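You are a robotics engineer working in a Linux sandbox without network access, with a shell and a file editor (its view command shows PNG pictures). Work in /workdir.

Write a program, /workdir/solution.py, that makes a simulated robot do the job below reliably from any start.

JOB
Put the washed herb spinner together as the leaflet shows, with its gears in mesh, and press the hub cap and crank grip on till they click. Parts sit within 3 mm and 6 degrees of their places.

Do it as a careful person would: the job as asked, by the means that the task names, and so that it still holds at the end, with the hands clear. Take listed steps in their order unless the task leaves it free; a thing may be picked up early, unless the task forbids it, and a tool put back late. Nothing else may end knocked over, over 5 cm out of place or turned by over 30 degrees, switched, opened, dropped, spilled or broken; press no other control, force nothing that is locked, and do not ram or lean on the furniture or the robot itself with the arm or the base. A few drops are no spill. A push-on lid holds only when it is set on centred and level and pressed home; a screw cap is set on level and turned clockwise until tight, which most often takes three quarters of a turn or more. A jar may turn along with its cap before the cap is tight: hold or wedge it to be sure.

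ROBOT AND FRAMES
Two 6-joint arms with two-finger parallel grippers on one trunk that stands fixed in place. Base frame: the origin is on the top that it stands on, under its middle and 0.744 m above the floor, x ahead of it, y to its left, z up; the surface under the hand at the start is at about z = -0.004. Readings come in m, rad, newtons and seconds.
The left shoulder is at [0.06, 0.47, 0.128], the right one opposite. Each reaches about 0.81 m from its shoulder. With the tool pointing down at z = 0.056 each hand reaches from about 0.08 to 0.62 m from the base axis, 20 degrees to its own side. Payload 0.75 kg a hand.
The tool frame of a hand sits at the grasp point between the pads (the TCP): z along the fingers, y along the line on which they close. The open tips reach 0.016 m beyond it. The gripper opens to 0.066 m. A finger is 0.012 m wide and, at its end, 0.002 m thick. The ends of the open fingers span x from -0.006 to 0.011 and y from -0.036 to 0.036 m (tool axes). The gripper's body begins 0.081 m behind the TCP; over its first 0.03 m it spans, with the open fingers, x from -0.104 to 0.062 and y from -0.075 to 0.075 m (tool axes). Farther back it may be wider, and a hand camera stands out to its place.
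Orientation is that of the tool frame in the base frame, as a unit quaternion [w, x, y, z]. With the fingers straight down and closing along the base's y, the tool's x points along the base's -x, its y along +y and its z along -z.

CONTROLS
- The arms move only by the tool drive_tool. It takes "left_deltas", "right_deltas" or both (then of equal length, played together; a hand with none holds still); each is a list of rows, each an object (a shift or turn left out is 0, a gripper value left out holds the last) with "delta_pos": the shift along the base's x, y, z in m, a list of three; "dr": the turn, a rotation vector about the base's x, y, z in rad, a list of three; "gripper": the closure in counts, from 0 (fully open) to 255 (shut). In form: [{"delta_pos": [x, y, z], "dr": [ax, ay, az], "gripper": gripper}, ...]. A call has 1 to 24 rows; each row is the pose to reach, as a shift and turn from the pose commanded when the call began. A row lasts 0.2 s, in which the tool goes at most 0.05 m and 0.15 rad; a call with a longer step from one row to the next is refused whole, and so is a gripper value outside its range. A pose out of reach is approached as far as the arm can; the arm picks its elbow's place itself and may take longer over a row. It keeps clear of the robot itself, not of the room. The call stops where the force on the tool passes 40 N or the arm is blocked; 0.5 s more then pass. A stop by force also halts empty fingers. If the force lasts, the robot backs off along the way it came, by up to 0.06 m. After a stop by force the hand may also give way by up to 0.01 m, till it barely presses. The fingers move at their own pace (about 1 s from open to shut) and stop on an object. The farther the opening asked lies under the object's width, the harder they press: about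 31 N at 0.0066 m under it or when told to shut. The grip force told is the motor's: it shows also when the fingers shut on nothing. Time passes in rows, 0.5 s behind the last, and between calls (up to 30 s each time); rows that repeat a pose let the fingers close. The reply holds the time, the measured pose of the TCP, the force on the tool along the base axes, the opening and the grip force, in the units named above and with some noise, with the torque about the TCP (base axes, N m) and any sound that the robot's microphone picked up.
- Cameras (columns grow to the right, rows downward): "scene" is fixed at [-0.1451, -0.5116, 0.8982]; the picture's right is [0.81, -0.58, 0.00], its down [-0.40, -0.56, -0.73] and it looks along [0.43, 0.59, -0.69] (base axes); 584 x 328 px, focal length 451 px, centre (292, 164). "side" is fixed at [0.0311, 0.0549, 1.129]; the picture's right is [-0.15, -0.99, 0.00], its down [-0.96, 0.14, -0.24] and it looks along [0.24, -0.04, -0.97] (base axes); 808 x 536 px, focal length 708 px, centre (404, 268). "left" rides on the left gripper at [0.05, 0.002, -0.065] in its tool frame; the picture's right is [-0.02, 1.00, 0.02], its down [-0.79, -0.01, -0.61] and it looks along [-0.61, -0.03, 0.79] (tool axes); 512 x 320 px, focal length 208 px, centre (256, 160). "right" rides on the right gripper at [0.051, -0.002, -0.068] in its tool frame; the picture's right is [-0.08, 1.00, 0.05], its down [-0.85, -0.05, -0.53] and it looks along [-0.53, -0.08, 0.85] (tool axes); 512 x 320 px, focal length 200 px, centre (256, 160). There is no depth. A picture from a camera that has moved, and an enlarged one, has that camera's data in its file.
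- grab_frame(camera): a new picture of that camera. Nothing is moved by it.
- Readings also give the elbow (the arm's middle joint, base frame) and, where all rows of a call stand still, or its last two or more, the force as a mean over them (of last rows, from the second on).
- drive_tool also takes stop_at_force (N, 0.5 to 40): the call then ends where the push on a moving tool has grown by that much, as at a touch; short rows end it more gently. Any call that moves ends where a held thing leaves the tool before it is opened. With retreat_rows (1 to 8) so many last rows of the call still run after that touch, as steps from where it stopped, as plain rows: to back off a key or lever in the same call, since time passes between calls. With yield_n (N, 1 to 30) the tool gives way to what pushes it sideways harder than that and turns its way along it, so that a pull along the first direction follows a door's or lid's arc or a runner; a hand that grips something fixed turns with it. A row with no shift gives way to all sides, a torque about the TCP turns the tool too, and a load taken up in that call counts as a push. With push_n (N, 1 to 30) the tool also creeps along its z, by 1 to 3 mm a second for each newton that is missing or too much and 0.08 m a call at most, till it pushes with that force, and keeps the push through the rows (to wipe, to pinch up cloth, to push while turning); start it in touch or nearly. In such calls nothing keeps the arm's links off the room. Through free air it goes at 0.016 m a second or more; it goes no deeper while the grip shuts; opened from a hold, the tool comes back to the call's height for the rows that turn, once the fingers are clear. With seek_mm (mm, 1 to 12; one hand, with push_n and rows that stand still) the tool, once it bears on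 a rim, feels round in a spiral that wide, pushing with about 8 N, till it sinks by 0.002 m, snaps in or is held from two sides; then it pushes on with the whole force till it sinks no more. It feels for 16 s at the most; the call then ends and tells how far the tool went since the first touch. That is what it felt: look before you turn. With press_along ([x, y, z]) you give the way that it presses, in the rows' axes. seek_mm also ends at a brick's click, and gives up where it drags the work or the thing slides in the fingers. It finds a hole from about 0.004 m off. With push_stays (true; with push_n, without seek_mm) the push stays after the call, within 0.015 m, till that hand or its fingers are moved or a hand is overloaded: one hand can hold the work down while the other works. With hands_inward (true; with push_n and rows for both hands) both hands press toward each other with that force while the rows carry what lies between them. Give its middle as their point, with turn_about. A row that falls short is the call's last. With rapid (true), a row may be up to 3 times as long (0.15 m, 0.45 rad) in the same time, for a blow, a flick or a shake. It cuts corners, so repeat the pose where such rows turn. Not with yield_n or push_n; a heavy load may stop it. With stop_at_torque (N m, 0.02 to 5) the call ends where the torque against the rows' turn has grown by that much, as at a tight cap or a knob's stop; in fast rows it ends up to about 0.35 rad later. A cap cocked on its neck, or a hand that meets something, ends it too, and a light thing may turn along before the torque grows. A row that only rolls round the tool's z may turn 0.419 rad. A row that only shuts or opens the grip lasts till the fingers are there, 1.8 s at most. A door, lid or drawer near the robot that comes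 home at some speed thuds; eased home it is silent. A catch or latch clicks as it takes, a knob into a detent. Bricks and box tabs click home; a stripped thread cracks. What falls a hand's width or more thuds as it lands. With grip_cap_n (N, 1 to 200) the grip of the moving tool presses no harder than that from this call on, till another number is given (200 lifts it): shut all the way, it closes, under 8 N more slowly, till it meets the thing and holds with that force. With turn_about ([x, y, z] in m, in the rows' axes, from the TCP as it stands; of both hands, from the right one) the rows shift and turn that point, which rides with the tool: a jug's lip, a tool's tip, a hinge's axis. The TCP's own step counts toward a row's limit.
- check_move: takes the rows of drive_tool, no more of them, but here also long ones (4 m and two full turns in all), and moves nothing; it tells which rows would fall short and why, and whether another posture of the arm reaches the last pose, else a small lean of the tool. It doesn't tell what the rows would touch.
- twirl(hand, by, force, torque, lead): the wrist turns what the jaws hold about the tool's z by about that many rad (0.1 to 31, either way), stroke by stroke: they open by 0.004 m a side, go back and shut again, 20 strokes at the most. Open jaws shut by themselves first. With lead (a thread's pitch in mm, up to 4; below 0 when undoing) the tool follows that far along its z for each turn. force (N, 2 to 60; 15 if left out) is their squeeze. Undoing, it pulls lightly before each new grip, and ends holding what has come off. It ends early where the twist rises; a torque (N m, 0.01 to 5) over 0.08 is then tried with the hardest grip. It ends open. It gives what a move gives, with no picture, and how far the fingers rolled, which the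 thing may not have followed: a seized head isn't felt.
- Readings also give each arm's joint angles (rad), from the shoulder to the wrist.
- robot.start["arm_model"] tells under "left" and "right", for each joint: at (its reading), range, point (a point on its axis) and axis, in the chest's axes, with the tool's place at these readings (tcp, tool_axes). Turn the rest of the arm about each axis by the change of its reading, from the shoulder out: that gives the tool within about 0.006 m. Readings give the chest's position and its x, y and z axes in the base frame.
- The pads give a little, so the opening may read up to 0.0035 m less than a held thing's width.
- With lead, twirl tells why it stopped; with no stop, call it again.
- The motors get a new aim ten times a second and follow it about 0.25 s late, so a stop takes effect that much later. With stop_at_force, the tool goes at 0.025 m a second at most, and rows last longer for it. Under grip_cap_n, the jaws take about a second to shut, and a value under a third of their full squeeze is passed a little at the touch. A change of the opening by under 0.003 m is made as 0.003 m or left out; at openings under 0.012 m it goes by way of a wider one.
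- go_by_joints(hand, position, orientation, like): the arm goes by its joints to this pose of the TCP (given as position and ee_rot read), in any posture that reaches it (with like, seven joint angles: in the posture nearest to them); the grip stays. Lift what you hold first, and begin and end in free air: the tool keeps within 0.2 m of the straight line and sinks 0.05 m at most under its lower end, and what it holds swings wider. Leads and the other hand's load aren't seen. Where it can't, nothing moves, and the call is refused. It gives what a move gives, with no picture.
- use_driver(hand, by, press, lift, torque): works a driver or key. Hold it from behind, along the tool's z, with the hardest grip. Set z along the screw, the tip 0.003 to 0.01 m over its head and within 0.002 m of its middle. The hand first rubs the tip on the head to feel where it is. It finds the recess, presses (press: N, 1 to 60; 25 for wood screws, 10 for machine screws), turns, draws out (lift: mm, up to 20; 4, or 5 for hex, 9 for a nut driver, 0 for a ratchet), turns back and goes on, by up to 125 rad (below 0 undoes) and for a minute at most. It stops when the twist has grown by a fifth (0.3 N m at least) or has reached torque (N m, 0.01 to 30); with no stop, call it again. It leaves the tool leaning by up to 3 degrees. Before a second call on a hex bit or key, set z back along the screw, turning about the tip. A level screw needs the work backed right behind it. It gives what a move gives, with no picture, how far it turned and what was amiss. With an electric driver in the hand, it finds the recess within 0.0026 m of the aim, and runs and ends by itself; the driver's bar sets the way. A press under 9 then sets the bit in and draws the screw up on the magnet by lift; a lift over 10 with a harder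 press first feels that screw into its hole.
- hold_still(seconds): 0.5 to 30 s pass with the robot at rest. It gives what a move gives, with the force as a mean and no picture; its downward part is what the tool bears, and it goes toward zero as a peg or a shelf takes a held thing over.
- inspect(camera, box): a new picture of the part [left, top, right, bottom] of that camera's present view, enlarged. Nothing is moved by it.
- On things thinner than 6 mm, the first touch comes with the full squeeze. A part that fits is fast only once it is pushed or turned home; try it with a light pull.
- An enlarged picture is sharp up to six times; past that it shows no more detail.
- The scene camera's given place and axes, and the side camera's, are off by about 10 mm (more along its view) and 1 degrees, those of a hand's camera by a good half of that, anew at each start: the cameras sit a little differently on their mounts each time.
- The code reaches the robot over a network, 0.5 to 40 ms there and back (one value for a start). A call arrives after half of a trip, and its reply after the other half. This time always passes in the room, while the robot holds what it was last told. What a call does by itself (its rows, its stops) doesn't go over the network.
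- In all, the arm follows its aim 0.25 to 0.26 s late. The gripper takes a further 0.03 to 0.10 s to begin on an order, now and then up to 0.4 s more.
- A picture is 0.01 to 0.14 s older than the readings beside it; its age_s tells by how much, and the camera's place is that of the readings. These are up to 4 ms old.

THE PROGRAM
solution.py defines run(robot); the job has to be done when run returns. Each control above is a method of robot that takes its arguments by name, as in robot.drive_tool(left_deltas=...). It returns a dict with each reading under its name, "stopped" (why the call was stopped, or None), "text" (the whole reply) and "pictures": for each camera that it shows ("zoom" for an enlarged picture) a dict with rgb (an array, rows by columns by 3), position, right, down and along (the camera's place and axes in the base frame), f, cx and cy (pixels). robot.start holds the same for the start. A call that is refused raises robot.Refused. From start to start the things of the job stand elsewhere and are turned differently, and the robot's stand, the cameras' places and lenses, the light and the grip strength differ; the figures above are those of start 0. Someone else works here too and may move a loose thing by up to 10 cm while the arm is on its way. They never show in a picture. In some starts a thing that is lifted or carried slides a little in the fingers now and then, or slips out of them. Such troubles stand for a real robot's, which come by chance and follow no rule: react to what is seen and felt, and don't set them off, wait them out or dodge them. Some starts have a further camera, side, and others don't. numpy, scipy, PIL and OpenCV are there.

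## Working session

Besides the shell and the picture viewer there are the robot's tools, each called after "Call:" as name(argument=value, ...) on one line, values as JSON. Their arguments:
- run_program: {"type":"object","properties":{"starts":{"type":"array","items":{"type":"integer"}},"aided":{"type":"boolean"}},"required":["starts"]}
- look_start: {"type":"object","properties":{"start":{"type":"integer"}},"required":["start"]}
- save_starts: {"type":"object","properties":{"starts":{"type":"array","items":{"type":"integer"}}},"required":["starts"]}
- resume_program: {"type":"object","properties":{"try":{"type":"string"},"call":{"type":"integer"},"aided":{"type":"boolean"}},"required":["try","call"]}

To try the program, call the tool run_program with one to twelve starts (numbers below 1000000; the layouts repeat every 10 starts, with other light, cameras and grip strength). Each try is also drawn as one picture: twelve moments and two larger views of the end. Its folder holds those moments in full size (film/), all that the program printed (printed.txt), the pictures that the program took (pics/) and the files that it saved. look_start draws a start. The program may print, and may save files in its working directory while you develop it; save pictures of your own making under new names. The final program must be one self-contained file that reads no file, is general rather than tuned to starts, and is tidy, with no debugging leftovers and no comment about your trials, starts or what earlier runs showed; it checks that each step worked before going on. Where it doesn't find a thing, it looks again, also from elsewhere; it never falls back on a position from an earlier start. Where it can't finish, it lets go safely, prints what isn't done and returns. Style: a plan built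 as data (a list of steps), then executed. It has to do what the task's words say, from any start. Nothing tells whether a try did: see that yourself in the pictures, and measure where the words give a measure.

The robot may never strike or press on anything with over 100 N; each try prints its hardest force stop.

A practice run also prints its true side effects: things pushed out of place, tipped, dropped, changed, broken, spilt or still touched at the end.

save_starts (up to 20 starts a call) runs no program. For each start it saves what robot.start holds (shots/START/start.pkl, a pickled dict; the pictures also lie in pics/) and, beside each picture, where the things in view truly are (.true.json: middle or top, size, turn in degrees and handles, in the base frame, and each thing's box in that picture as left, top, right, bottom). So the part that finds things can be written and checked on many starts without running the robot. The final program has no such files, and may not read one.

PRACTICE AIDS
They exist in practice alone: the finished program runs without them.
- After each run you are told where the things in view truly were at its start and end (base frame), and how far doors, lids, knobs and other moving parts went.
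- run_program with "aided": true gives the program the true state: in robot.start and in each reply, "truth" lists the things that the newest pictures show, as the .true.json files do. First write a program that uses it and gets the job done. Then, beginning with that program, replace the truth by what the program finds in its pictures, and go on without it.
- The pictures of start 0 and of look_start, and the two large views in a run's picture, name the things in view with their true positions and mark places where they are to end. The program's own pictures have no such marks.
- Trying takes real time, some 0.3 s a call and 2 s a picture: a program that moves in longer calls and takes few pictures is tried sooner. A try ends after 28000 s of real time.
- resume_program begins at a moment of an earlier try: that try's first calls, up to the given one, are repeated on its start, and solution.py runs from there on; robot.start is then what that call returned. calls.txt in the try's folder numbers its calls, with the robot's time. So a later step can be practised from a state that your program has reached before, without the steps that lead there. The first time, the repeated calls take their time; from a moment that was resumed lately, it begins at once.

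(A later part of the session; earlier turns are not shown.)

```bash
cd /workdir && wc -l src/* && cat build.py && python build.py && ls
```

```text
  103 src/10_head.py
   73 src/20_shape.py
  148 src/25_parts.py
  220 src/30_view.py
  316 src/40_arm.py
  248 src/50_scene.py
  125 src/60_plan.py
  561 src/70_job.py
 1794 total
import glob,sys
args=sys.argv[1:]
text=''.join(open(f).read() for f in sorted(glob.glob('/workdir/src/*.py')))
if 'final' in args: text=''.join(l for l in text.splitlines(True) if not l.rstrip().endswith('#dbg')).rstrip()+'\n'
else: text+=''.join(open(f'/workdir/dev/{f}.py').read() for f in ['hook']+args)
compile(text,'solution.py','exec');open('/workdir/solution.py','w').write(text)
build.py
dev
pics
runs
shots
solution.py
src
start0
tmp
```

```bash
cd /workdir && cat src/60_plan.py src/70_job.py
```

```text
# ---------------------------------------------------------------- choosing grasps

TIP = np.array([2.5, 0.0, 15.0]) * MM


def hand_hull(opening):
    """Points on the fingers, camera, body and wrist of a hand, in the tool frame."""
    half, points = opening / MM / 2, []
    for rise in np.r_[0:96:8]:
        width = 1 + 0.45 * rise if rise < 52 else 43
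        points += product((-2.4 - 0.37 * rise, 7.4 + 0.2 * rise), (-half - width, -half, half, half + width), [rise])
    points += product((40, 72), (-23, 0, 23), (66, 82))
    points += product(np.linspace(-104, 62, 9), np.linspace(-75, 75, 8), (96, 126))
    points += product((-42, 0, 42), (-42, 0, 42), (155, 185, 215))
    return (np.array(points) * (1, 1, -1)) * MM + UP * TIP[2]


@dataclass
class Grasp:
    """A way to take a part: the hand's heading and lean and, for a rim, the side of the part that it takes."""
    arm: Arm
    heading: float
    lean: float
    side: int
    cost: float = np.inf

    def tool(self, part, unit):
        hold, axes = part.hold, facing(self.heading, self.lean)
        if part.toppled:
            return pose(axes, apply(part.pose, UP * hold.height * unit) - axes @ (TIP - UP * 3.5 * MM))
        around = part.yaw if part.kind is WHEEL else self.heading + self.side * np.pi / 2
        spot = polar(hold.radius, around - part.yaw, hold.height + 5 * np.sin(self.lean))
        return pose(axes, apply(part.pose, spot * unit) - axes @ TIP)

    def resembles(self, other):
        return self.arm is other.arm and self.lean == other.lean and abs(wrap(self.heading - other.heading)) < 20 * DEG


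class Planner:
    """Rates poses of a hand by its reach and by the room around it."""
    HEADINGS = np.arange(-180, 180, 15) * DEG
    LEANS = 0, 15, 30, 40
    STRANGERS_HEIGHT = 0.135

    def __init__(self, scene):
        self.scene = scene

    def cost(self, arm, tool, hull, columns):
        stretch, bend, twist = arm.chain.posture(tool)
        if not (0.17 < stretch < Chain.MOST_STRETCH - 4 * MM and 0.3 < bend < Chain.MOST_BEND and abs(twist) < 2.6):
            return np.inf
        points = apply(tool, hull)
        aside = norm(points[:, None, :2] - columns[:, :2], axis=-1) - columns[:, 3]
        gap = np.maximum(aside, points[:, 2:] - columns[:, 2]).min(initial=1.0)
        if gap < MM:
            return np.inf
        scene = self.scene
        x, y, z = (points - UP * scene.table).T
        beyond = np.max([scene.right - y, y - scene.left, x - scene.back - 0.4 * z, 0.09 - np.hypot(x, y)], 0)
        trespass = (beyond.clip(0) * (self.STRANGERS_HEIGHT - z).clip(0)).max()
        return (0.25 * abs(twist) + (max(0, stretch - 0.55) / 0.016) ** 2 + (max(0, 0.016 - gap) / 0.005) ** 2
                + trespass / 0.0015)

    def safe_height(self, arm, goal, part):
        """The height at which a hand and its load clear everything on the way to a pose, however they turn."""
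        hull = hand_hull(arm.opening)
        if part is not None:
            foot = polar(part.kind.radius * self.scene.unit, np.arange(12) * np.pi / 6)
            hull = np.vstack([hull, apply(part.hand, foot)])
        points = np.vstack([hull @ tool[:3, :3].T for tool in (arm.tool, goal)])
        way = np.linspace(arm.tool[:2, 3], goal[:2, 3], 30)
        columns = self.scene.columns(self.scene.others(part))
        room = np.r_[norm(way[:, None] - columns[:, :2], axis=-1).min(0) - columns[:, 3],
                     min(way[:, 1].min() - self.scene.right, self.scene.left - way[:, 1].max())]
        tops = np.r_[columns[:, 2] + 18 * MM, self.scene.table + self.STRANGERS_HEIGHT]
        near = room < norm(points[:, :2], axis=1, keepdims=True) + 30 * MM
        return np.where(near, tops - points[:, 2:], 0).max()

    def grasp(self, part, arms, most_lean, lean_cost):
        """The best grasp of a part that these arms have."""
        hull, columns = hand_hull(part.hold.opening * MM), self.scene.columns(self.scene.others(part))
        columns = columns[norm(columns[:, :2] - part.place[:2], axis=1) > columns[:, 3] + 2 * MM]
        headings, leans = self.HEADINGS, [lean * DEG for lean in self.LEANS if lean <= most_lean]
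        if part.toppled:
            leans += [-lean for lean in leans[1:]]
            headings = bearing(part.axis) + np.array([0, np.pi]) if part.axis[2] > -0.95 else headings
        grasps = [Grasp(*way) for way in product(arms, headings, leans, (1, -1)[:1 + part.kind.large])]
        for grasp in grasps:
            tool = grasp.tool(part, self.scene.unit)
            grasp.cost = self.cost(grasp.arm, tool, hull, columns) + sum(map(grasp.resembles, part.failed))
            grasp.cost += lean_cost * norm(swing(tool[:3, 2], -part.axis))
            if part.kind is WHEEL:
                ahead = np.cos(grasp.heading - part.yaw)
                grasp.cost += 2 * ahead ** 2 if ahead > -0.3 else np.inf
        return min(grasps, key=lambda grasp: grasp.cost)

    def delivery(self, arm, part, spot):
        """The best pose of the hand in which its part stands on a spot, as upright as it can lean, and its cost."""
        hull = hand_hull(arm.opening + 10 * MM)
        columns = self.scene.columns(self.scene.others(part))
        lean, most = np.arctan2(-part.hand[0, 2], -part.hand[2, 2]), self.LEANS[-1] * DEG
        held = pose(facing(0, np.clip(lean, -most, most))) @ part.hand
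        axes = (levelled(held) if abs(lean) < most + 6 * DEG or part.kind.large else held)[:3, :3]
        tools = [self.scene.laid(part.kind, rot_z(turn) @ axes, spot) @ inv(part.hand) for turn in self.HEADINGS]
        costs = [self.cost(arm, tool, hull, columns)
                 + (max(0, norm((tool[:3, 3] - arm.chain.shoulder)[:2]) - 0.46) / 0.04) ** 2 * (arm.side == "left")
                 for tool in tools]
        return tools[np.argmin(costs)], min(costs)

    def free_spot(self, arm, part, fitter):
        """The pose in which a hand sets its part down on a free spot that is handy for the fitting arm."""
        spots = np.array(list(product(np.arange(0.16, 0.48, 0.02), np.arange(-0.04, 0.44, 0.02), [self.scene.table])))
        x, y, top, radius = self.scene.columns(self.scene.others(part)).T
        gaps = np.hypot(spots[:, :1] - x, spots[:, 1:2] - y) - radius - part.kind.radius * self.scene.unit
        crowding = ((0.03 + 0.6 * top - gaps).clip(0).max(1) / 0.02) ** 2
        far = sum(((norm((spots - each.chain.shoulder)[:, :2], axis=1) - reach).clip(0) / 0.025) ** 2
                  for each, reach in ((fitter, 0.47), (arm, 0.56)))
        costs = np.where(gaps.min(1) > 5 * MM, crowding + far + norm(spots - part.place, axis=1), np.inf)
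        choices = [(*self.delivery(arm, part, spots[i]), costs[i]) for i in np.argsort(costs)[:25]]
        tool, *costs = min(choices, key=lambda choice: choice[1] + choice[2])
        if np.isinf(sum(costs)):
            raise Setback(f"there is no room to set the {part.name} down")
        return tool


# ---------------------------------------------------------------- the plan

def onto_hexagon(part, shaft, _):
    """The turn that brings the pinion's bore in line with the shaft."""
    return wrap(shaft.yaw - part.yaw, 60 * DEG)


def in_mesh(teeth):
    """The rule for the turn that brings a gear's teeth in step with the pinion's, across a pin at a given bearing."""
    def turn(part, pinion, pin):
        return wrap(pin - (pinion.yaw - pin) * PINION_TEETH / teeth - part.yaw, 2 * np.pi / teeth)
    return turn


@dataclass(frozen=True)
class Place:
    """Sets a part on its seat. Lengths are in mm."""
    part: str
    kind: Kind
    base: str  # the seated part by which its place is found
    seat: tuple  # where its foot ends, in the frame of the base
    gates: tuple  # (height over the seat, tolerance) of each place at which it has to thread in
    mate: str = None  # the part to which its turn is matched,
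    phase: object = None  # and the rule for that
    drop: float = 0.0  # how far over its seat it may be let go


@dataclass(frozen=True)
class Press:
    """Presses a part on, from where it rests loosely, until it clicks."""
    part: str


@dataclass(frozen=True)
class Turn:
    """Tries the gears: turns a part to and fro, and sees that another follows."""
    part: str
    follower: str
    swings: tuple  # in degrees; they dwindle, so that the gears end in the middle of their play


PLAN = [
    Place("basket", BASKET, "bowl", (0, 0, 9.2), ((75, 2.5), (12, 1.5)), drop=5.5),
    Place("drive plate", PLATE, "bowl", (0, 0, 65.3), ((19, 2.5), (6, 0.8))),
    Place("lid", LID, "drive plate", (0, 0, 8.6), ((40, 1.2), (21, 1.0), (9, 0.7)), drop=1.2),
    Place("pinion", PINION, "lid", (0, 0, 12), ((34.5, 0.8), (17, 0.5)), "drive plate", onto_hexagon),
    *(Place(f"idler {i + 1}", IDLER, "lid", tuple(polar(PIN_CIRCLE, i * 120 * DEG, 12)), ((17.5, 0.7), (13.5, 0.5)),
            "pinion", in_mesh(IDLER_TEETH)) for i in range(3)),
    Place("crank wheel", WHEEL, "lid", (0, 0, 11.1), ((15, 0.7),), "pinion", in_mesh(RING_TEETH)),
    Place("hub cap", CAP, "crank wheel", (0, 0, 26.4), ((8, 0.6),)),
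    Press("hub cap"),
    Place("crank grip", GRIP, "crank wheel", (CRANK_ARM, 0, 28.2), ((16, 0.6),)),
    Press("crank grip"),
    Turn("hub cap", "crank grip", (65, -48, 31, -26, 21, -16, 6)),
]


# ---------------------------------------------------------------- carrying it out

class Fitting:
    """Leads a held part onto its seat, measuring both after every move."""

    def __init__(self, job, step):
        self.job, self.step, self.arm, self.scene = job, step, job.fitter, job.scene
        self.part, self.base, self.mate = (job.scene.parts.get(name) for name in (step.part, step.base, step.mate))
        self.misses = 0

    def seat(self, height=0.0):
        return apply(self.base.pose, np.array(self.step.seat) * self.scene.unit + UP * height)

    @property
    def offset(self):
        """Where the part's foot is from its seat, in the axes of the base."""
        return (self.part.place - self.seat()) @ self.base.pose[:3, :3]

    @property
    def tilt(self):
        return swing(self.part.pose[:3, 2], self.base.pose[:3, 2])

    @property
    def turn(self):
        if self.mate is None:
            return 0.0
        return self.step.phase(self.part, self.mate, self.base.yaw + bearing(self.step.seat))

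    @property
    def far(self):
        return norm(self.offset[:2]) > 70 * MM

    def reached(self, height):
        return self.offset[2] < height + 1.8 * MM

    def tool(self, height):
        """The pose of the hand in which the part is in line with its seat, this high over it."""
        axes = rot(self.base.pose[:3, 2] * self.turn) @ rot(self.tilt) @ self.part.pose[:3, :3]
        return pose(axes, self.seat(height)) @ inv(self.part.hand)

    def look(self):
        view = self.arm.look(self.scene.scale)
        self.scene.locate_held(view, self.arm)
        fit = self.scene.follow(view, self.base, 3 * MM)
        self.misses = 0 if fit.score > Scene.LEAST_SCORE else self.misses + (fit.count > 0)
        if self.misses > 3:
            raise Setback(f"the {self.base.name} is no longer where it was")
        note(" ERR", self.part.name, self.offset / MM, "tilt", self.tilt[:2] / DEG, "turn", self.turn / DEG, "up", self.arm.held_up / MM)  #dbg

    def lookouts(self, tool, turns):
        """Poses on three sides of this one from which the camera sees the base past the held part, best first.

        With turns, those are preferred that also show how base and mate are turned.
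        """
        def worth(there):
            total = -0.6 * norm(there[:3, 3] - tool[:3, 3]) / MM
            if (there @ self.part.hand)[0, 3] + self.part.kind.radius * MM > self.scene.back + 30 * MM:
                return -np.inf
            for target in filter(None, (self.base, turns and self.mate)):
                view = self.arm.view_from(there, self.scene.scale)
                view.screen(self.part.kind.shape, there @ self.part.hand, 1.2 * self.scene.unit)
                for other in self.scene.stack:
                    if other is not target:
                        view.screen(other.kind.shape, other.pose)
                tags = view.outline(target.kind.shape, target.pose)[2]
                marks = np.sum(~np.isin(tags, ROUND))
                if target is self.base and len(tags) < (100 if turns else 70):
                    return -np.inf
                total += min(len(tags) - marks, 200) * (1 if turns else 0.25)
                total += min(marks, 70) * (3 if target is self.base else 6) * turns
            return total

        sides = [[self.arm.chain.within_reach(shifted(tool, polar(radius * MM, (side + angle) * DEG)))
                  for radius in (25, 50, 85, 120, 160, 200) for angle in (0, 30, 60, 90)] for side in (0, 120, 240)]
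        best = sorted((max(poses, key=worth) for poses in sides), key=worth, reverse=True)
        note("LOOKOUTS", [(round(norm(b[:3, 3] - tool[:3, 3]) / MM), float(worth(b)).__round__(0)) for b in best])  #dbg
        return [there for there in best if np.isfinite(worth(there))]

    def sight(self, lookout):
        """Measures base and mate from a lookout. Tells whether they were seen, with the turns that matter."""
        self.job.travel(self.arm, lookout, self.part)
        view, former = self.arm.look(self.scene.scale), self.base.pose
        self.scene.locate_held(view, self.arm)
        fit = self.scene.follow(view, self.base, 15 * MM)
        seen = fit.sure and (fit.marked or not any(self.step.seat[:2]))
        note(" PEEK", self.offset / MM, seen)  #dbg
        if seen and self.mate is not None:
            fit = self.scene.measure(view, self.mate, 2 * MM, tilt=0.1 * DEG, depth=0.1 * MM, turned=True)
            seen = fit.marked and fit.score > Scene.SURE_SCORE
            self.mate.pose = fit.pose if seen else self.mate.pose
        # Far from the seat the arm's own errors are other ones, so a small shift that is seen from there is no real one.
        if self.far and norm((self.base.place - former[:3, 3])[:2]) < 8 * MM:
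            self.scene.put(self.base, former @ pose(rot_z(self.base.yaw - bearing(former[:3, 0]))))
        return seen

    def approach(self):
        """Brings the part over its seat, by way of a place from which that can be seen, if there is one."""
        height = self.scene.stack_top - self.seat()[2] + 20 * MM
        tool, cost = self.job.planner.delivery(self.arm, self.part, self.seat(height))
        if np.isinf(cost):
            raise Setback(f"the seat of the {self.part.name} is out of reach")
        lookouts = self.lookouts(tool, turns=True)
        if not lookouts:
            self.sight(tool)
        elif not any(self.sight(lookout) for lookout in lookouts):
            raise Setback(f"the seat of the {self.part.name} can't be made out")
        if self.far and self.mate is not None and self.part.kind.large:
            for lookout in self.lookouts(self.tool(height), turns=False)[:1]:
                self.arm.move(lookout, speed=0.08)
< truncated lines 292-350 >
...       self.wriggle()
                self.sink(stop)
            if not self.reached(stop):
                return

    def run(self):
        for allowance in (0, 2, 2):
            self.approach()
            try:
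                self.lower()
            except Stop:
                self.look()
            if self.reached((self.step.drop + allowance) * MM):
                break
            self.arm.relax()
        else:
            raise Setback(f"the {self.part.name} does not go down onto its seat")
        self.job.release(self.arm, self.part, self.part.kind.hold.gap * MM)

    def check(self):
        """Looks from above where on the stack the part is, and whether that is its seat."""
        scene, part = self.scene, self.part
        top = scene.columns(scene.others())[:, 2].max()
        post = (*self.seat()[:2], max(top + 35 * MM, 0.155 if part.pose is not None else 0.2))
        self.arm.travel(pose(facing(self.arm.heading(self.seat())), post), post[2])
        view = self.arm.look(scene.scale)
        lost = part.pose is None
        if lost:
            spots = [spot for spot in view.spots(part.kind, self.seat(4 * MM)[2]) if norm(spot - self.seat()) < 0.1]
            fit = max((scene.identify(view, part.kind, spot, 15 * MM, 8 * DEG, 8 * MM) for spot in [self.seat(), *spots]),
                      key=lambda fit: fit.score)
            part.pose = fit.pose if fit.score > Scene.SURE_SCORE else None
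            self.job.require(part)
        if not scene.follow(view, self.base, 10 * MM).sure:
            raise Setback(f"the {self.base.name} is not where it should be")
        if not lost:
            part.pose = pose(rot(self.tilt) @ part.pose[:3, :3], self.seat())
        scene.locate(view, part, 4 * MM, tilt=3 * DEG)
        note("CHECK", self.part.name, self.offset / MM, "tilt", self.tilt[:2] / DEG); note_truth(self.part.kind)  #dbg
        part.seated = (norm(self.offset[:2]) < 2.8 * MM and -5 * MM < self.offset[2] < 2 * MM
                       and norm(self.tilt) < (1.8 if part.kind.large else 5) * DEG)


class Job:
    ATTEMPTS = 5

    def __init__(self, robot, plan):
        self.plan = plan
        self.fitter, self.helper = Arm(robot, "left"), Arm(robot, "right")
        self.scene = Scene({plan[0].base: BOWL, **{step.part: step.kind for step in plan if isinstance(step, Place)}})
        self.planner = Planner(self.scene)

    def park(self, arm):
        arm.travel(pose(facing(0), arm.chain.shoulder + (0.22, 0, 0.14)), 0.19)

    def travel(self, arm, tool, part=None):
        """Takes a hand, with the part that it holds, to a pose by a way that clears everything on the table."""
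        arm.travel(tool, self.planner.safe_height(arm, tool, part))

    def find_bowl(self):
        """Finds the bowl, and by it the size of the parts, the height of the table and the fitting arm's errors."""
        bowl = self.scene.parts["bowl"]
        bowl.pose = self.scene.survey(self.fitter, [bowl], self.scene.table, tilt=4 * DEG, depth=8 * MM).get(bowl)
        self.require(bowl)
        self.scene.calibrate(self.fitter, bowl, known=False)

    def find_lost(self):
        lost = [part for part in self.scene.parts.values() if part.pose is None]
        for part, found in self.scene.survey(self.fitter, lost, self.scene.table).items():
            part.pose = found

    def find_parts(self):
        self.find_lost()
        self.require(*self.scene.parts.values())
        self.scene.stake_out()

    def find_stack(self):
        """Finds the stack again, by the topmost large part that lies on it."""
        scene = self.scene
        pile = [part for part in scene.others() if part.seated or part.hand is None and part.place[2] > scene.table + 0.04]
        for top in [part for part in pile if part.kind.large][-1:]:
            for found in scene.survey(self.fitter, [top], top.place[2], tilt=0.3 * DEG, depth=0.3 * MM).values():
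                shift = (found[:3, 3] - top.place) * (1, 1, 0)
                for part in pile:
                    part.pose = shifted(part.pose, shift)

    def calibrate_helper(self):
        wheel = self.scene.parts["crank wheel"]
        self.require(wheel)
        self.park(self.fitter)
        self.scene.calibrate(self.helper, wheel, known=True)
        self.park(self.helper)

    def bring_bowl(self):
        """Moves the empty bowl nearer, if it stands too far off for the hand to work upright over it."""
        bowl = self.scene.parts["bowl"]
        self.require(bowl)
        if len(self.scene.stack) < 2 and norm((bowl.place - self.fitter.chain.shoulder)[:2]) > 0.515:
            bowl.seated = False
            self.pick(bowl, self.planner.grasp(bowl, [self.fitter], 30, lean_cost=3.0))
            self.set_down(self.fitter)
        bowl.seated = True

    @staticmethod
    def require(*parts):
        for part in parts:
            if part.pose is None:
                raise Setback(f"the {part.name} is nowhere to be seen")

    def home_in(self, arm, part, goal, **options):
        """Looks at a part and trims the hand's place, till it is at the goal that goes with the part's pose."""
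        for count in range(4):
            self.scene.locate(arm.look(self.scene.scale), part, 4 * MM, **options)
            miss = goal()[:3, 3] - arm.tool[:3, 3]
            if norm(miss) < 1.3 * MM or count == 3:
                return
            arm.trim(arm.tool[:3, 3], miss)

    def take_hold(self, part, grasp):
        if np.isinf(grasp.cost):
            raise Setback(f"the {part.name} can't be got at")
        arm, scene, planned = grasp.arm, self.scene, part.place.copy()
        note("PICK", part.name, arm.side, grasp.heading / DEG, grasp.lean / DEG, grasp.side, grasp.cost, planned / MM)  #dbg
        hold = part.hold
        part.failed.append(grasp)
        arm.grip(hold.opening * MM)
        self.travel(arm, shifted(grasp.tool(part, scene.unit), UP * 25 * MM) @ pose(None, -UP * 40 * MM))
        scene.locate(arm.look(scene.scale), part, 20 * MM, turned=True)
        if norm(part.place - planned) > 18 * MM:
            raise Setback(f"the {part.name} has been moved")
        for height, speed in ((25, 0.08), (9, 0.04)):
            arm.move(shifted(grasp.tool(part, scene.unit), UP * height * MM), speed=speed)
            scene.locate(arm.look(scene.scale), part, 5 * MM)
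        arm.move(shifted(grasp.tool(part, scene.unit), UP * MM), speed=0.025)
        self.home_in(arm, part, lambda: grasp.tool(part, scene.unit))
        arm.grip(0)
        note("  grip", arm.opening / MM, hold.width * scene.scale)  #dbg
        if not max(Arm.EMPTY, hold.width * scene.unit - 5 * MM) < arm.opening < (hold.width + 4) * MM:
            raise Setback(f"the fingers missed the {part.name}")
        part.failed.clear()

    def pick(self, part, grasp):
        arm, scene = grasp.arm, self.scene
        self.take_hold(part, grasp)
        arm.load, arm.clicks, part.hand = part, 0, inv(arm.tool) @ part.pose
        scene.locate_held(arm.look(scene.scale), arm, tilt=4 * DEG)
        arm.move(shifted(arm.tool, UP * 35 * MM), speed=0.06)
        scene.locate_held(arm.look(scene.scale), arm, tilt=4 * DEG)

    def release(self, arm, part, gap):
        arm.relax()
        arm.grip(arm.opening + gap)
        arm.unload()
        arm.move(shifted(arm.tool, UP * 28 * MM), speed=0.04)

    def set_down(self, arm):
        """Stands the held part, if there is one, on a free spot of the table."""
        part = arm.load
        if part is None:
            return
        tool = self.planner.free_spot(arm, part, self.fitter)
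        note("SET DOWN", part.name, tool[:3, 3] / MM, heading_of(tool) / DEG)  #dbg
        goal = tool @ part.hand
        self.travel(arm, shifted(tool, UP * 25 * MM), part)
        with suppress(Setback):
            self.scene.locate_held(arm.look(self.scene.scale), arm)
        tool = pose(levelled(part.pose, goal[:3, 2])[:3, :3], goal[:3, 3]) @ inv(part.hand)
        arm.move(shifted(tool, UP * 4 * MM), speed=0.05)
        for _ in range(6):
            arm.trim(part.place, -UP * 3 * MM, touching=True)
            if arm.held_up > 3.5 * MM:
                break
        self.release(arm, part, 12 * MM)
        if norm(goal[:2, 2]) > DEG:
            part.pose = None
        else:
            self.scene.locate(arm.look(self.scene.scale), part, 6 * MM)

    def shift(self, part, grasp):
        """Takes a part to a free spot, with whichever arm the grasp is for."""
        if grasp.arm is self.helper:
            self.park(self.fitter)
        self.pick(part, grasp)
        self.set_down(grasp.arm)
        if grasp.arm is self.helper:
            self.park(self.helper)

    def stand_up(self, part):
        """Rights a part that has toppled: it is taken with the hand leaning one way, and let go leaning the other."""
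        for _ in range(4):
            self.require(part)
            if not part.toppled:
                return
            self.shift(part, self.planner.grasp(part, [self.fitter, self.helper], 40, lean_cost=8.0))
            self.withdraw(self.fitter)
            self.find_lost()
        raise Setback(f"the {part.name} does not stay upright")

    def fetch(self, part):
        """Gets a part into the fitting hand; by way of a handier spot, where it can't be taken as it lies."""
        self.stand_up(part)
        grasp = self.planner.grasp(part, [self.fitter], part.kind.lean, lean_cost=3.0)
        if grasp.cost > 5 + 3 * part.kind.large:
            detour = self.planner.grasp(part, [self.fitter, self.helper], 40, lean_cost=1.0)
            if detour.cost < grasp.cost - 2:
                self.shift(part, detour)
                grasp = self.planner.grasp(part, [self.fitter], part.kind.lean, lean_cost=3.0)
        self.pick(part, grasp)

    def place(self, step):
        self.bring_bowl()
        fitting = Fitting(self, step)
        if fitting.part.pose is None or norm(fitting.offset) < 10 * MM:
            fitting.check()
        if not fitting.part.seated:
            self.fetch(fitting.part)
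            fitting.run()
            fitting.check()
        if not fitting.part.seated:
            raise Setback(f"the {step.part} is not seated")

    def press(self, step):
        """Sets the shut fingertips on the top of a part, and pushes harder and harder until it clicks."""
        arm, scene, part = self.fitter, self.scene, self.scene.parts[step.part]
        axes = facing(arm.heading(part.place))

        def over_top(height):
            return pose(axes, part.place + UP * (part.kind.height * scene.unit + height) - axes @ TIP)

        if not arm.clicks:
            self.travel(arm, over_top(20 * MM))
            scene.locate(arm.look(scene.scale), part, 5 * MM, tilt=0.1 * DEG)
            arm.grip(4 * MM)
            arm.move(over_top(3 * MM), speed=0.03)
            self.home_in(arm, part, lambda: over_top(3 * MM), tilt=0.1 * DEG)
            arm.trim(apply(arm.tool, TIP), -UP * 7 * MM, touching=True)
            pushed = 0
            with suppress(Stop):
                while not arm.clicks and pushed < 48 and arm.held_up > 0.4 * MM * (pushed - 6):
                    arm.bear_down(3)
                    pushed += 3
                arm.bear_down(-pushed)
            self.withdraw(arm)
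        if not arm.clicks:
            raise Setback(f"the {part.name} did not click")

    def turn(self, step):
        arm, scene = self.fitter, self.scene
        part, follower = scene.parts[step.part], scene.parts[step.follower]

        def crank_angle():
            view = arm.look(scene.scale)
            hub, crank = (scene.measure(view, each, 9 * MM, tilt=DEG, depth=MM).pose for each in (part, follower))
            return bearing(crank[:3, 3] - hub[:3, 3])

        grasp = self.planner.grasp(part, [arm], 0, lean_cost=0.0)
        above = shifted(grasp.tool(part, scene.unit), UP * 65 * MM)
        self.travel(arm, above)
        before = crank_angle()
        self.take_hold(part, grasp)
        for angle in step.swings:
            arm.trim(arm.tool[:3, 3], np.zeros(3), angle * DEG, touching=True)
            arm.look(scene.scale); note("TURNED", angle); note_all()  #dbg
        self.withdraw(arm)
        self.travel(arm, above)
        followed = wrap(before - crank_angle())
        note("FOLLOWED", followed / DEG); note_all()  #dbg
        if followed < 3 * DEG:
            raise Setback(f"the {follower.name} does not follow the {part.name}")

    def withdraw(self, arm):
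        """Takes a hand straight up from the work. It keeps a loose load, and lets go of anything else."""
        arm.bend_elbow()
        arm.relax()
        if arm.load is not None and arm.opening < Arm.EMPTY:
            arm.load.pose = None
            arm.unload()
        if arm.load is None:
            arm.grip(arm.opening + 8 * MM)
        if arm.tool[2, 3] < 0.19:
            arm.move(shifted(arm.tool, UP * (0.2 - arm.tool[2, 3])), speed=0.08)
        if arm.load is None:
            arm.grip(Arm.FULL_OPENING)

    def clear_hands(self):
        self.withdraw(self.helper)
        self.withdraw(self.fitter)
        self.set_down(self.helper)
        self.park(self.helper)

    def take_stock(self):
        """Looks how things lie now, and leaves both hands empty."""
        self.clear_hands()
        if self.fitter.load is not None:
            with suppress(Setback):
                self.find_stack()
            self.set_down(self.fitter)
            self.withdraw(self.fitter)
        if self.scene.back:
            self.find_stack()
            self.find_lost()

    def attempt(self, task, *arguments):
        """Does a task. After a setback it takes stock and begins the task again."""
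        for count in range(self.ATTEMPTS):
            try:
                if count:
                    self.take_stock()
                return task(*arguments)
            except MISHAPS as setback:
                note("SETBACK", setback); snap(self.fitter.tool[:3, 3] - UP * 0.04, 0.15)  #dbg
                reason = setback
        raise reason

    def finish(self):
        """Sets down what the hands still hold, and takes them clear of the work."""
        for arm in (self.helper, self.fitter):
            for action in (self.withdraw, self.set_down, self.withdraw, self.park):
                with suppress(*MISHAPS):
                    action(arm)

    def run(self):
        steps, actions = list(self.plan), {Place: self.place, Press: self.press, Turn: self.turn}
        try:
            for task in (self.clear_hands, self.find_bowl, self.find_parts, self.calibrate_helper):
                self.attempt(task)
            while steps:
                self.attempt(actions[type(steps[0])], steps[0])
                steps.pop(0)
            note("ALL DONE")  #dbg
        except MISHAPS as setback:
            print("Not done:", ", ".join(f"{type(step).__name__.lower()} {step.part}" for step in steps), "-", setback)
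        self.finish()


def run(robot):
    Job(robot, PLAN).run()
```

Call:
run_program(starts=[111,99,103,112], aided=true)

```text
start 111: the program ran to its end; ended at 769 s after 1083 calls; force stops 0; side effects: none; picture: runs/037_start111/film.png
truly, at the start (base frame, m): spinner bowl middle [0.424, 0.183, 0.036], turned -88.0 degrees; spinner basket middle [0.486, 0.329, 0.026], turned -93.0 degrees; drive plate middle [0.259, 0.361, 0.023], turned -89.0 degrees; spinner lid middle [0.442, -0.026, 0.009], turned -67.0 degrees; pinion gear middle [0.239, 0.217, 0.005], turned -39.0 degrees; idler gear middle [0.301, 0.171, 0.005], turned -76.0 degrees; idler gear middle [0.378, -0.138, 0.005], turned -70.0 degrees; idler gear middle [0.328, -0.107, 0.005], turned -89.0 degrees; crank wheel middle [0.292, 0.002, 0.017], turned -125.0 degrees; hub cap middle [0.2, 0.08, 0.003], turned 124.0 degrees; crank grip middle [0.421, 0.446, 0.009], turned 71.0 degrees; filter housing middle [0.347, -0.214, 0.059], turned 82.0 degrees; filter housing middle [0.22, -0.261, 0.059], turned 47.0 degrees; filter housing middle [0.476, -0.217, 0.059], turned 61.0 degrees; orange lolly stick middle [0.308, 0.632, 0.044], turned -87.0 degrees; purple lolly stick middle [0.233, 0.628, 0.044], turned -87.0 degrees
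truly, at the end (base frame, m): spinner bowl middle [0.425, 0.184, 0.036], turned -88.0 degrees; spinner basket middle [0.424, 0.184, 0.035], turned -106.0 degrees; drive plate middle [0.425, 0.184, 0.086], turned -88.0 degrees; spinner lid middle [0.425, 0.184, 0.081], turned -28.0 degrees; pinion gear middle [0.426, 0.184, 0.089], turned -25.0 degrees; idler gear middle [0.449, 0.171, 0.089], turned -102.0 degrees; idler gear middle [0.425, 0.211, 0.089], turned 91.0 degrees; idler gear middle [0.402, 0.17, 0.089], turned 92.0 degrees; crank wheel middle [0.425, 0.184, 0.101], turned -149.0 degrees; hub cap middle [0.425, 0.184, 0.111], turned -146.0 degrees; crank grip middle [0.395, 0.166, 0.12], turned -75.0 degrees; carbon cartridge middle [0.285, -0.332, 0.042], turned -43.0 degrees; orange lolly stick middle [0.308, 0.632, 0.044], turned -87.0 degrees; purple lolly stick middle [0.233, 0.628, 0.044], turned -87.0 degrees; resin cartridge middle [0.375, -0.335, 0.042], turned -136.0 degrees; green lolly stick middle [0.383, 0.636, 0.044], turned -87.0 degrees

start 99: the program ran to its end; ended at 712 s after 985 calls; force stops 0; side effects: none; picture: runs/037_start99/film.png
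truly, at the start (base frame, m): spinner bowl middle [0.38, 0.207, 0.034], turned -101.0 degrees; spinner basket middle [0.279, 0.39, 0.025], turned -108.0 degrees; drive plate middle [0.471, 0.399, 0.021], turned -90.0 degrees; spinner lid middle [0.458, 0.006, 0.008], turned -87.0 degrees; pinion gear middle [0.253, 0.084, 0.004], turned -62.0 degrees; idler gear middle [0.409, -0.142, 0.004], turned -124.0 degrees; idler gear middle [0.226, 0.155, 0.004], turned -93.0 degrees; idler gear middle [0.306, 0.505, 0.004], turned -68.0 degrees; crank wheel middle [0.305, -0.021, 0.016], turned -60.0 degrees; hub cap middle [0.162, 0.23, 0.002], turned 72.0 degrees; crank grip middle [0.332, -0.162, 0.009], turned 95.0 degrees; green lolly stick middle [0.445, 0.613, 0.043], turned -104.0 degrees; orange lolly stick middle [0.372, 0.632, 0.043], turned -104.0 degrees; purple lolly stick middle [0.3, 0.651, 0.043], turned -104.0 degrees; filter housing middle [0.249, -0.27, 0.061], turned 99.0 degrees; filter housing middle [0.397, -0.255, 0.061], turned 96.0 degrees
truly, at the end (base frame, m): spinner bowl middle [0.383, 0.201, 0.034], turned -96.0 degrees; spinner basket middle [0.383, 0.201, 0.033], turned -84.0 degrees; drive plate middle [0.382, 0.2, 0.083], turned -83.0 degrees; spinner lid middle [0.382, 0.201, 0.078], turned -51.0 degrees; pinion gear middle [0.382, 0.2, 0.085], turned -22.0 degrees; idler gear middle [0.356, 0.197, 0.085], turned 47.0 degrees; idler gear middle [0.391, 0.225, 0.085], turned -100.0 degrees; idler gear middle [0.398, 0.181, 0.085], turned -146.0 degrees; crank wheel middle [0.382, 0.201, 0.097], turned 9.0 degrees; hub cap middle [0.382, 0.2, 0.106], turned 171.0 degrees; crank grip middle [0.415, 0.206, 0.115], turned -61.0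 degrees; carbon cartridge middle [0.296, -0.388, 0.041], turned -45.0 degrees; seal ring middle [0.199, -0.464, 0.01], turned -84.0 degrees; purple lolly stick middle [0.3, 0.651, 0.043], turned -104.0 degrees; orange lolly stick middle [0.372, 0.632, 0.043], turned -104.0 degrees; resin cartridge middle [0.321, -0.318, 0.041], turned -72.0 degrees

start 103: the program ran to its end; ended at 664 s after 966 calls; force stops 0; side effects: none; picture: runs/037_start103/film.png
truly, at the start (base frame, m): spinner bowl middle [0.367, 0.237, 0.038], turned -86.0 degrees; spinner basket middle [0.438, 0.434, 0.029], turned -74.0 degrees; drive plate middle [0.286, 0.413, 0.026], turned -70.0 degrees; spinner lid middle [0.455, 0.041, 0.012], turned -91.0 degrees; pinion gear middle [0.365, -0.064, 0.008], turned -120.0 degrees; idler gear middle [0.206, 0.243, 0.008], turned -44.0 degrees; idler gear middle [0.261, 0.194, 0.008], turned -91.0 degrees; idler gear middle [0.348, 0.533, 0.008], turned -116.0 degrees; crank wheel middle [0.318, 0.027, 0.02], turned -77.0 degrees; hub cap middle [0.218, -0.023, 0.006], turned 99.0 degrees; crank grip middle [0.214, 0.147, 0.013], turned 138.0 degrees; seal ring middle [0.301, -0.459, 0.015], turned -90.0 degrees; carbon cartridge middle [0.345, -0.331, 0.045], turned -83.0 degrees; filter base middle [0.483, -0.537, 0.022], turned -107.0 degrees; seal ring middle [0.3, -0.558, 0.015], turned -90.0 degrees; seal rest middle [0.3, -0.558, 0.006], turned -90.0 degrees
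truly, at the end (base frame, m): spinner bowl middle [0.366, 0.235, 0.038], turned -86.0 degrees; spinner basket middle [0.366, 0.235, 0.038], turned -95.0 degrees; drive plate middle [0.366, 0.234, 0.088], turned -49.0 degrees; spinner lid middle [0.366, 0.235, 0.083], turned -149.0 degrees; pinion gear middle [0.366, 0.234, 0.09], turned 134.0 degrees; idler gear middle [0.365, 0.26, 0.09], turned -11.0 degrees; idler gear middle [0.344, 0.221, 0.09], turned -158.0 degrees; idler gear middle [0.388, 0.222, 0.09], turned 178.0 degrees; crank wheel middle [0.366, 0.234, 0.103], turned -125.0 degrees; hub cap middle [0.366, 0.234, 0.112], turned 86.0 degrees; crank grip middle [0.346, 0.206, 0.121], turned 146.0 degrees; seal ring middle [0.301, -0.459, 0.015], turned -90.0 degrees; purple lolly stick middle [0.27, 0.632, 0.047], turned -70.0 degrees; seal ring middle [0.3, -0.558, 0.015], turned -90.0 degrees; carbon cartridge middle [0.345, -0.331, 0.045], turned -83.0 degrees; seal rest middle [0.3, -0.558, 0.006], turned -90.0 degrees

start 112: the program ran to its end; ended at 787 s after 1023 calls; force stops 0; side effects: none; picture: runs/037_start112/film.png
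truly, at the start (base frame, m): spinner bowl middle [0.449, 0.158, 0.039], turned -63.0 degrees; spinner basket middle [0.477, 0.378, 0.029], turned -102.0 degrees; drive plate middle [0.315, 0.378, 0.026], turned -80.0 degrees; spinner lid middle [0.483, -0.02, 0.012], turned -83.0 degrees; pinion gear middle [0.245, 0.233, 0.008], turned -87.0 degrees; idler gear middle [0.308, 0.491, 0.008], turned -116.0 degrees; idler gear middle [0.318, 0.15, 0.008], turned -108.0 degrees; idler gear middle [0.304, 0.071, 0.008], turned -82.0 degrees; crank wheel middle [0.289, -0.04, 0.02], turned -61.0 degrees; hub cap middle [0.424, -0.161, 0.006], turned 73.0 degrees; crank grip middle [0.294, -0.113, 0.013], turned 60.0 degrees; filter housing middle [0.366, -0.208, 0.06], turned 66.0 degrees; filter housing middle [0.293, -0.251, 0.06], turned 112.0 degrees; filter housing middle [0.515, -0.241, 0.06], turned 31.0 degrees; resin cartridge middle [0.352, -0.331, 0.045], turned -121.0 degrees; carbon cartridge middle [0.294, -0.372, 0.045], turned -99.0 degrees
truly, at the end (base frame, m): spinner bowl middle [0.488, 0.202, 0.039], turned -62.0 degrees; spinner basket middle [0.488, 0.202, 0.038], turned -69.0 degrees; drive plate middle [0.487, 0.202, 0.089], turned 172.0 degrees; spinner lid middle [0.487, 0.201, 0.084], turned -108.0 degrees; pinion gear middle [0.487, 0.202, 0.092], turned -64.0 degrees; idler gear middle [0.513, 0.207, 0.092], turned -22.0 degrees; idler gear middle [0.479, 0.176, 0.092], turned 27.0 degrees; idler gear middle [0.469, 0.221, 0.092], turned -68.0 degrees; crank wheel middle [0.487, 0.201, 0.104], turned 129.0 degrees; hub cap middle [0.487, 0.202, 0.113], turned -59.0 degrees; crank grip middle [0.465, 0.229, 0.122], turned 98.0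 degrees; carbon cartridge middle [0.294, -0.372, 0.045], turned -99.0 degrees; purple lolly stick middle [0.254, 0.627, 0.047], turned -82.0 degrees; seal ring middle [0.227, -0.542, 0.015], turned -71.0 degrees; resin cartridge middle [0.352, -0.331, 0.045], turned -121.0 degrees; orange lolly stick middle [0.328, 0.637, 0.047], turned -82.0 degrees
```

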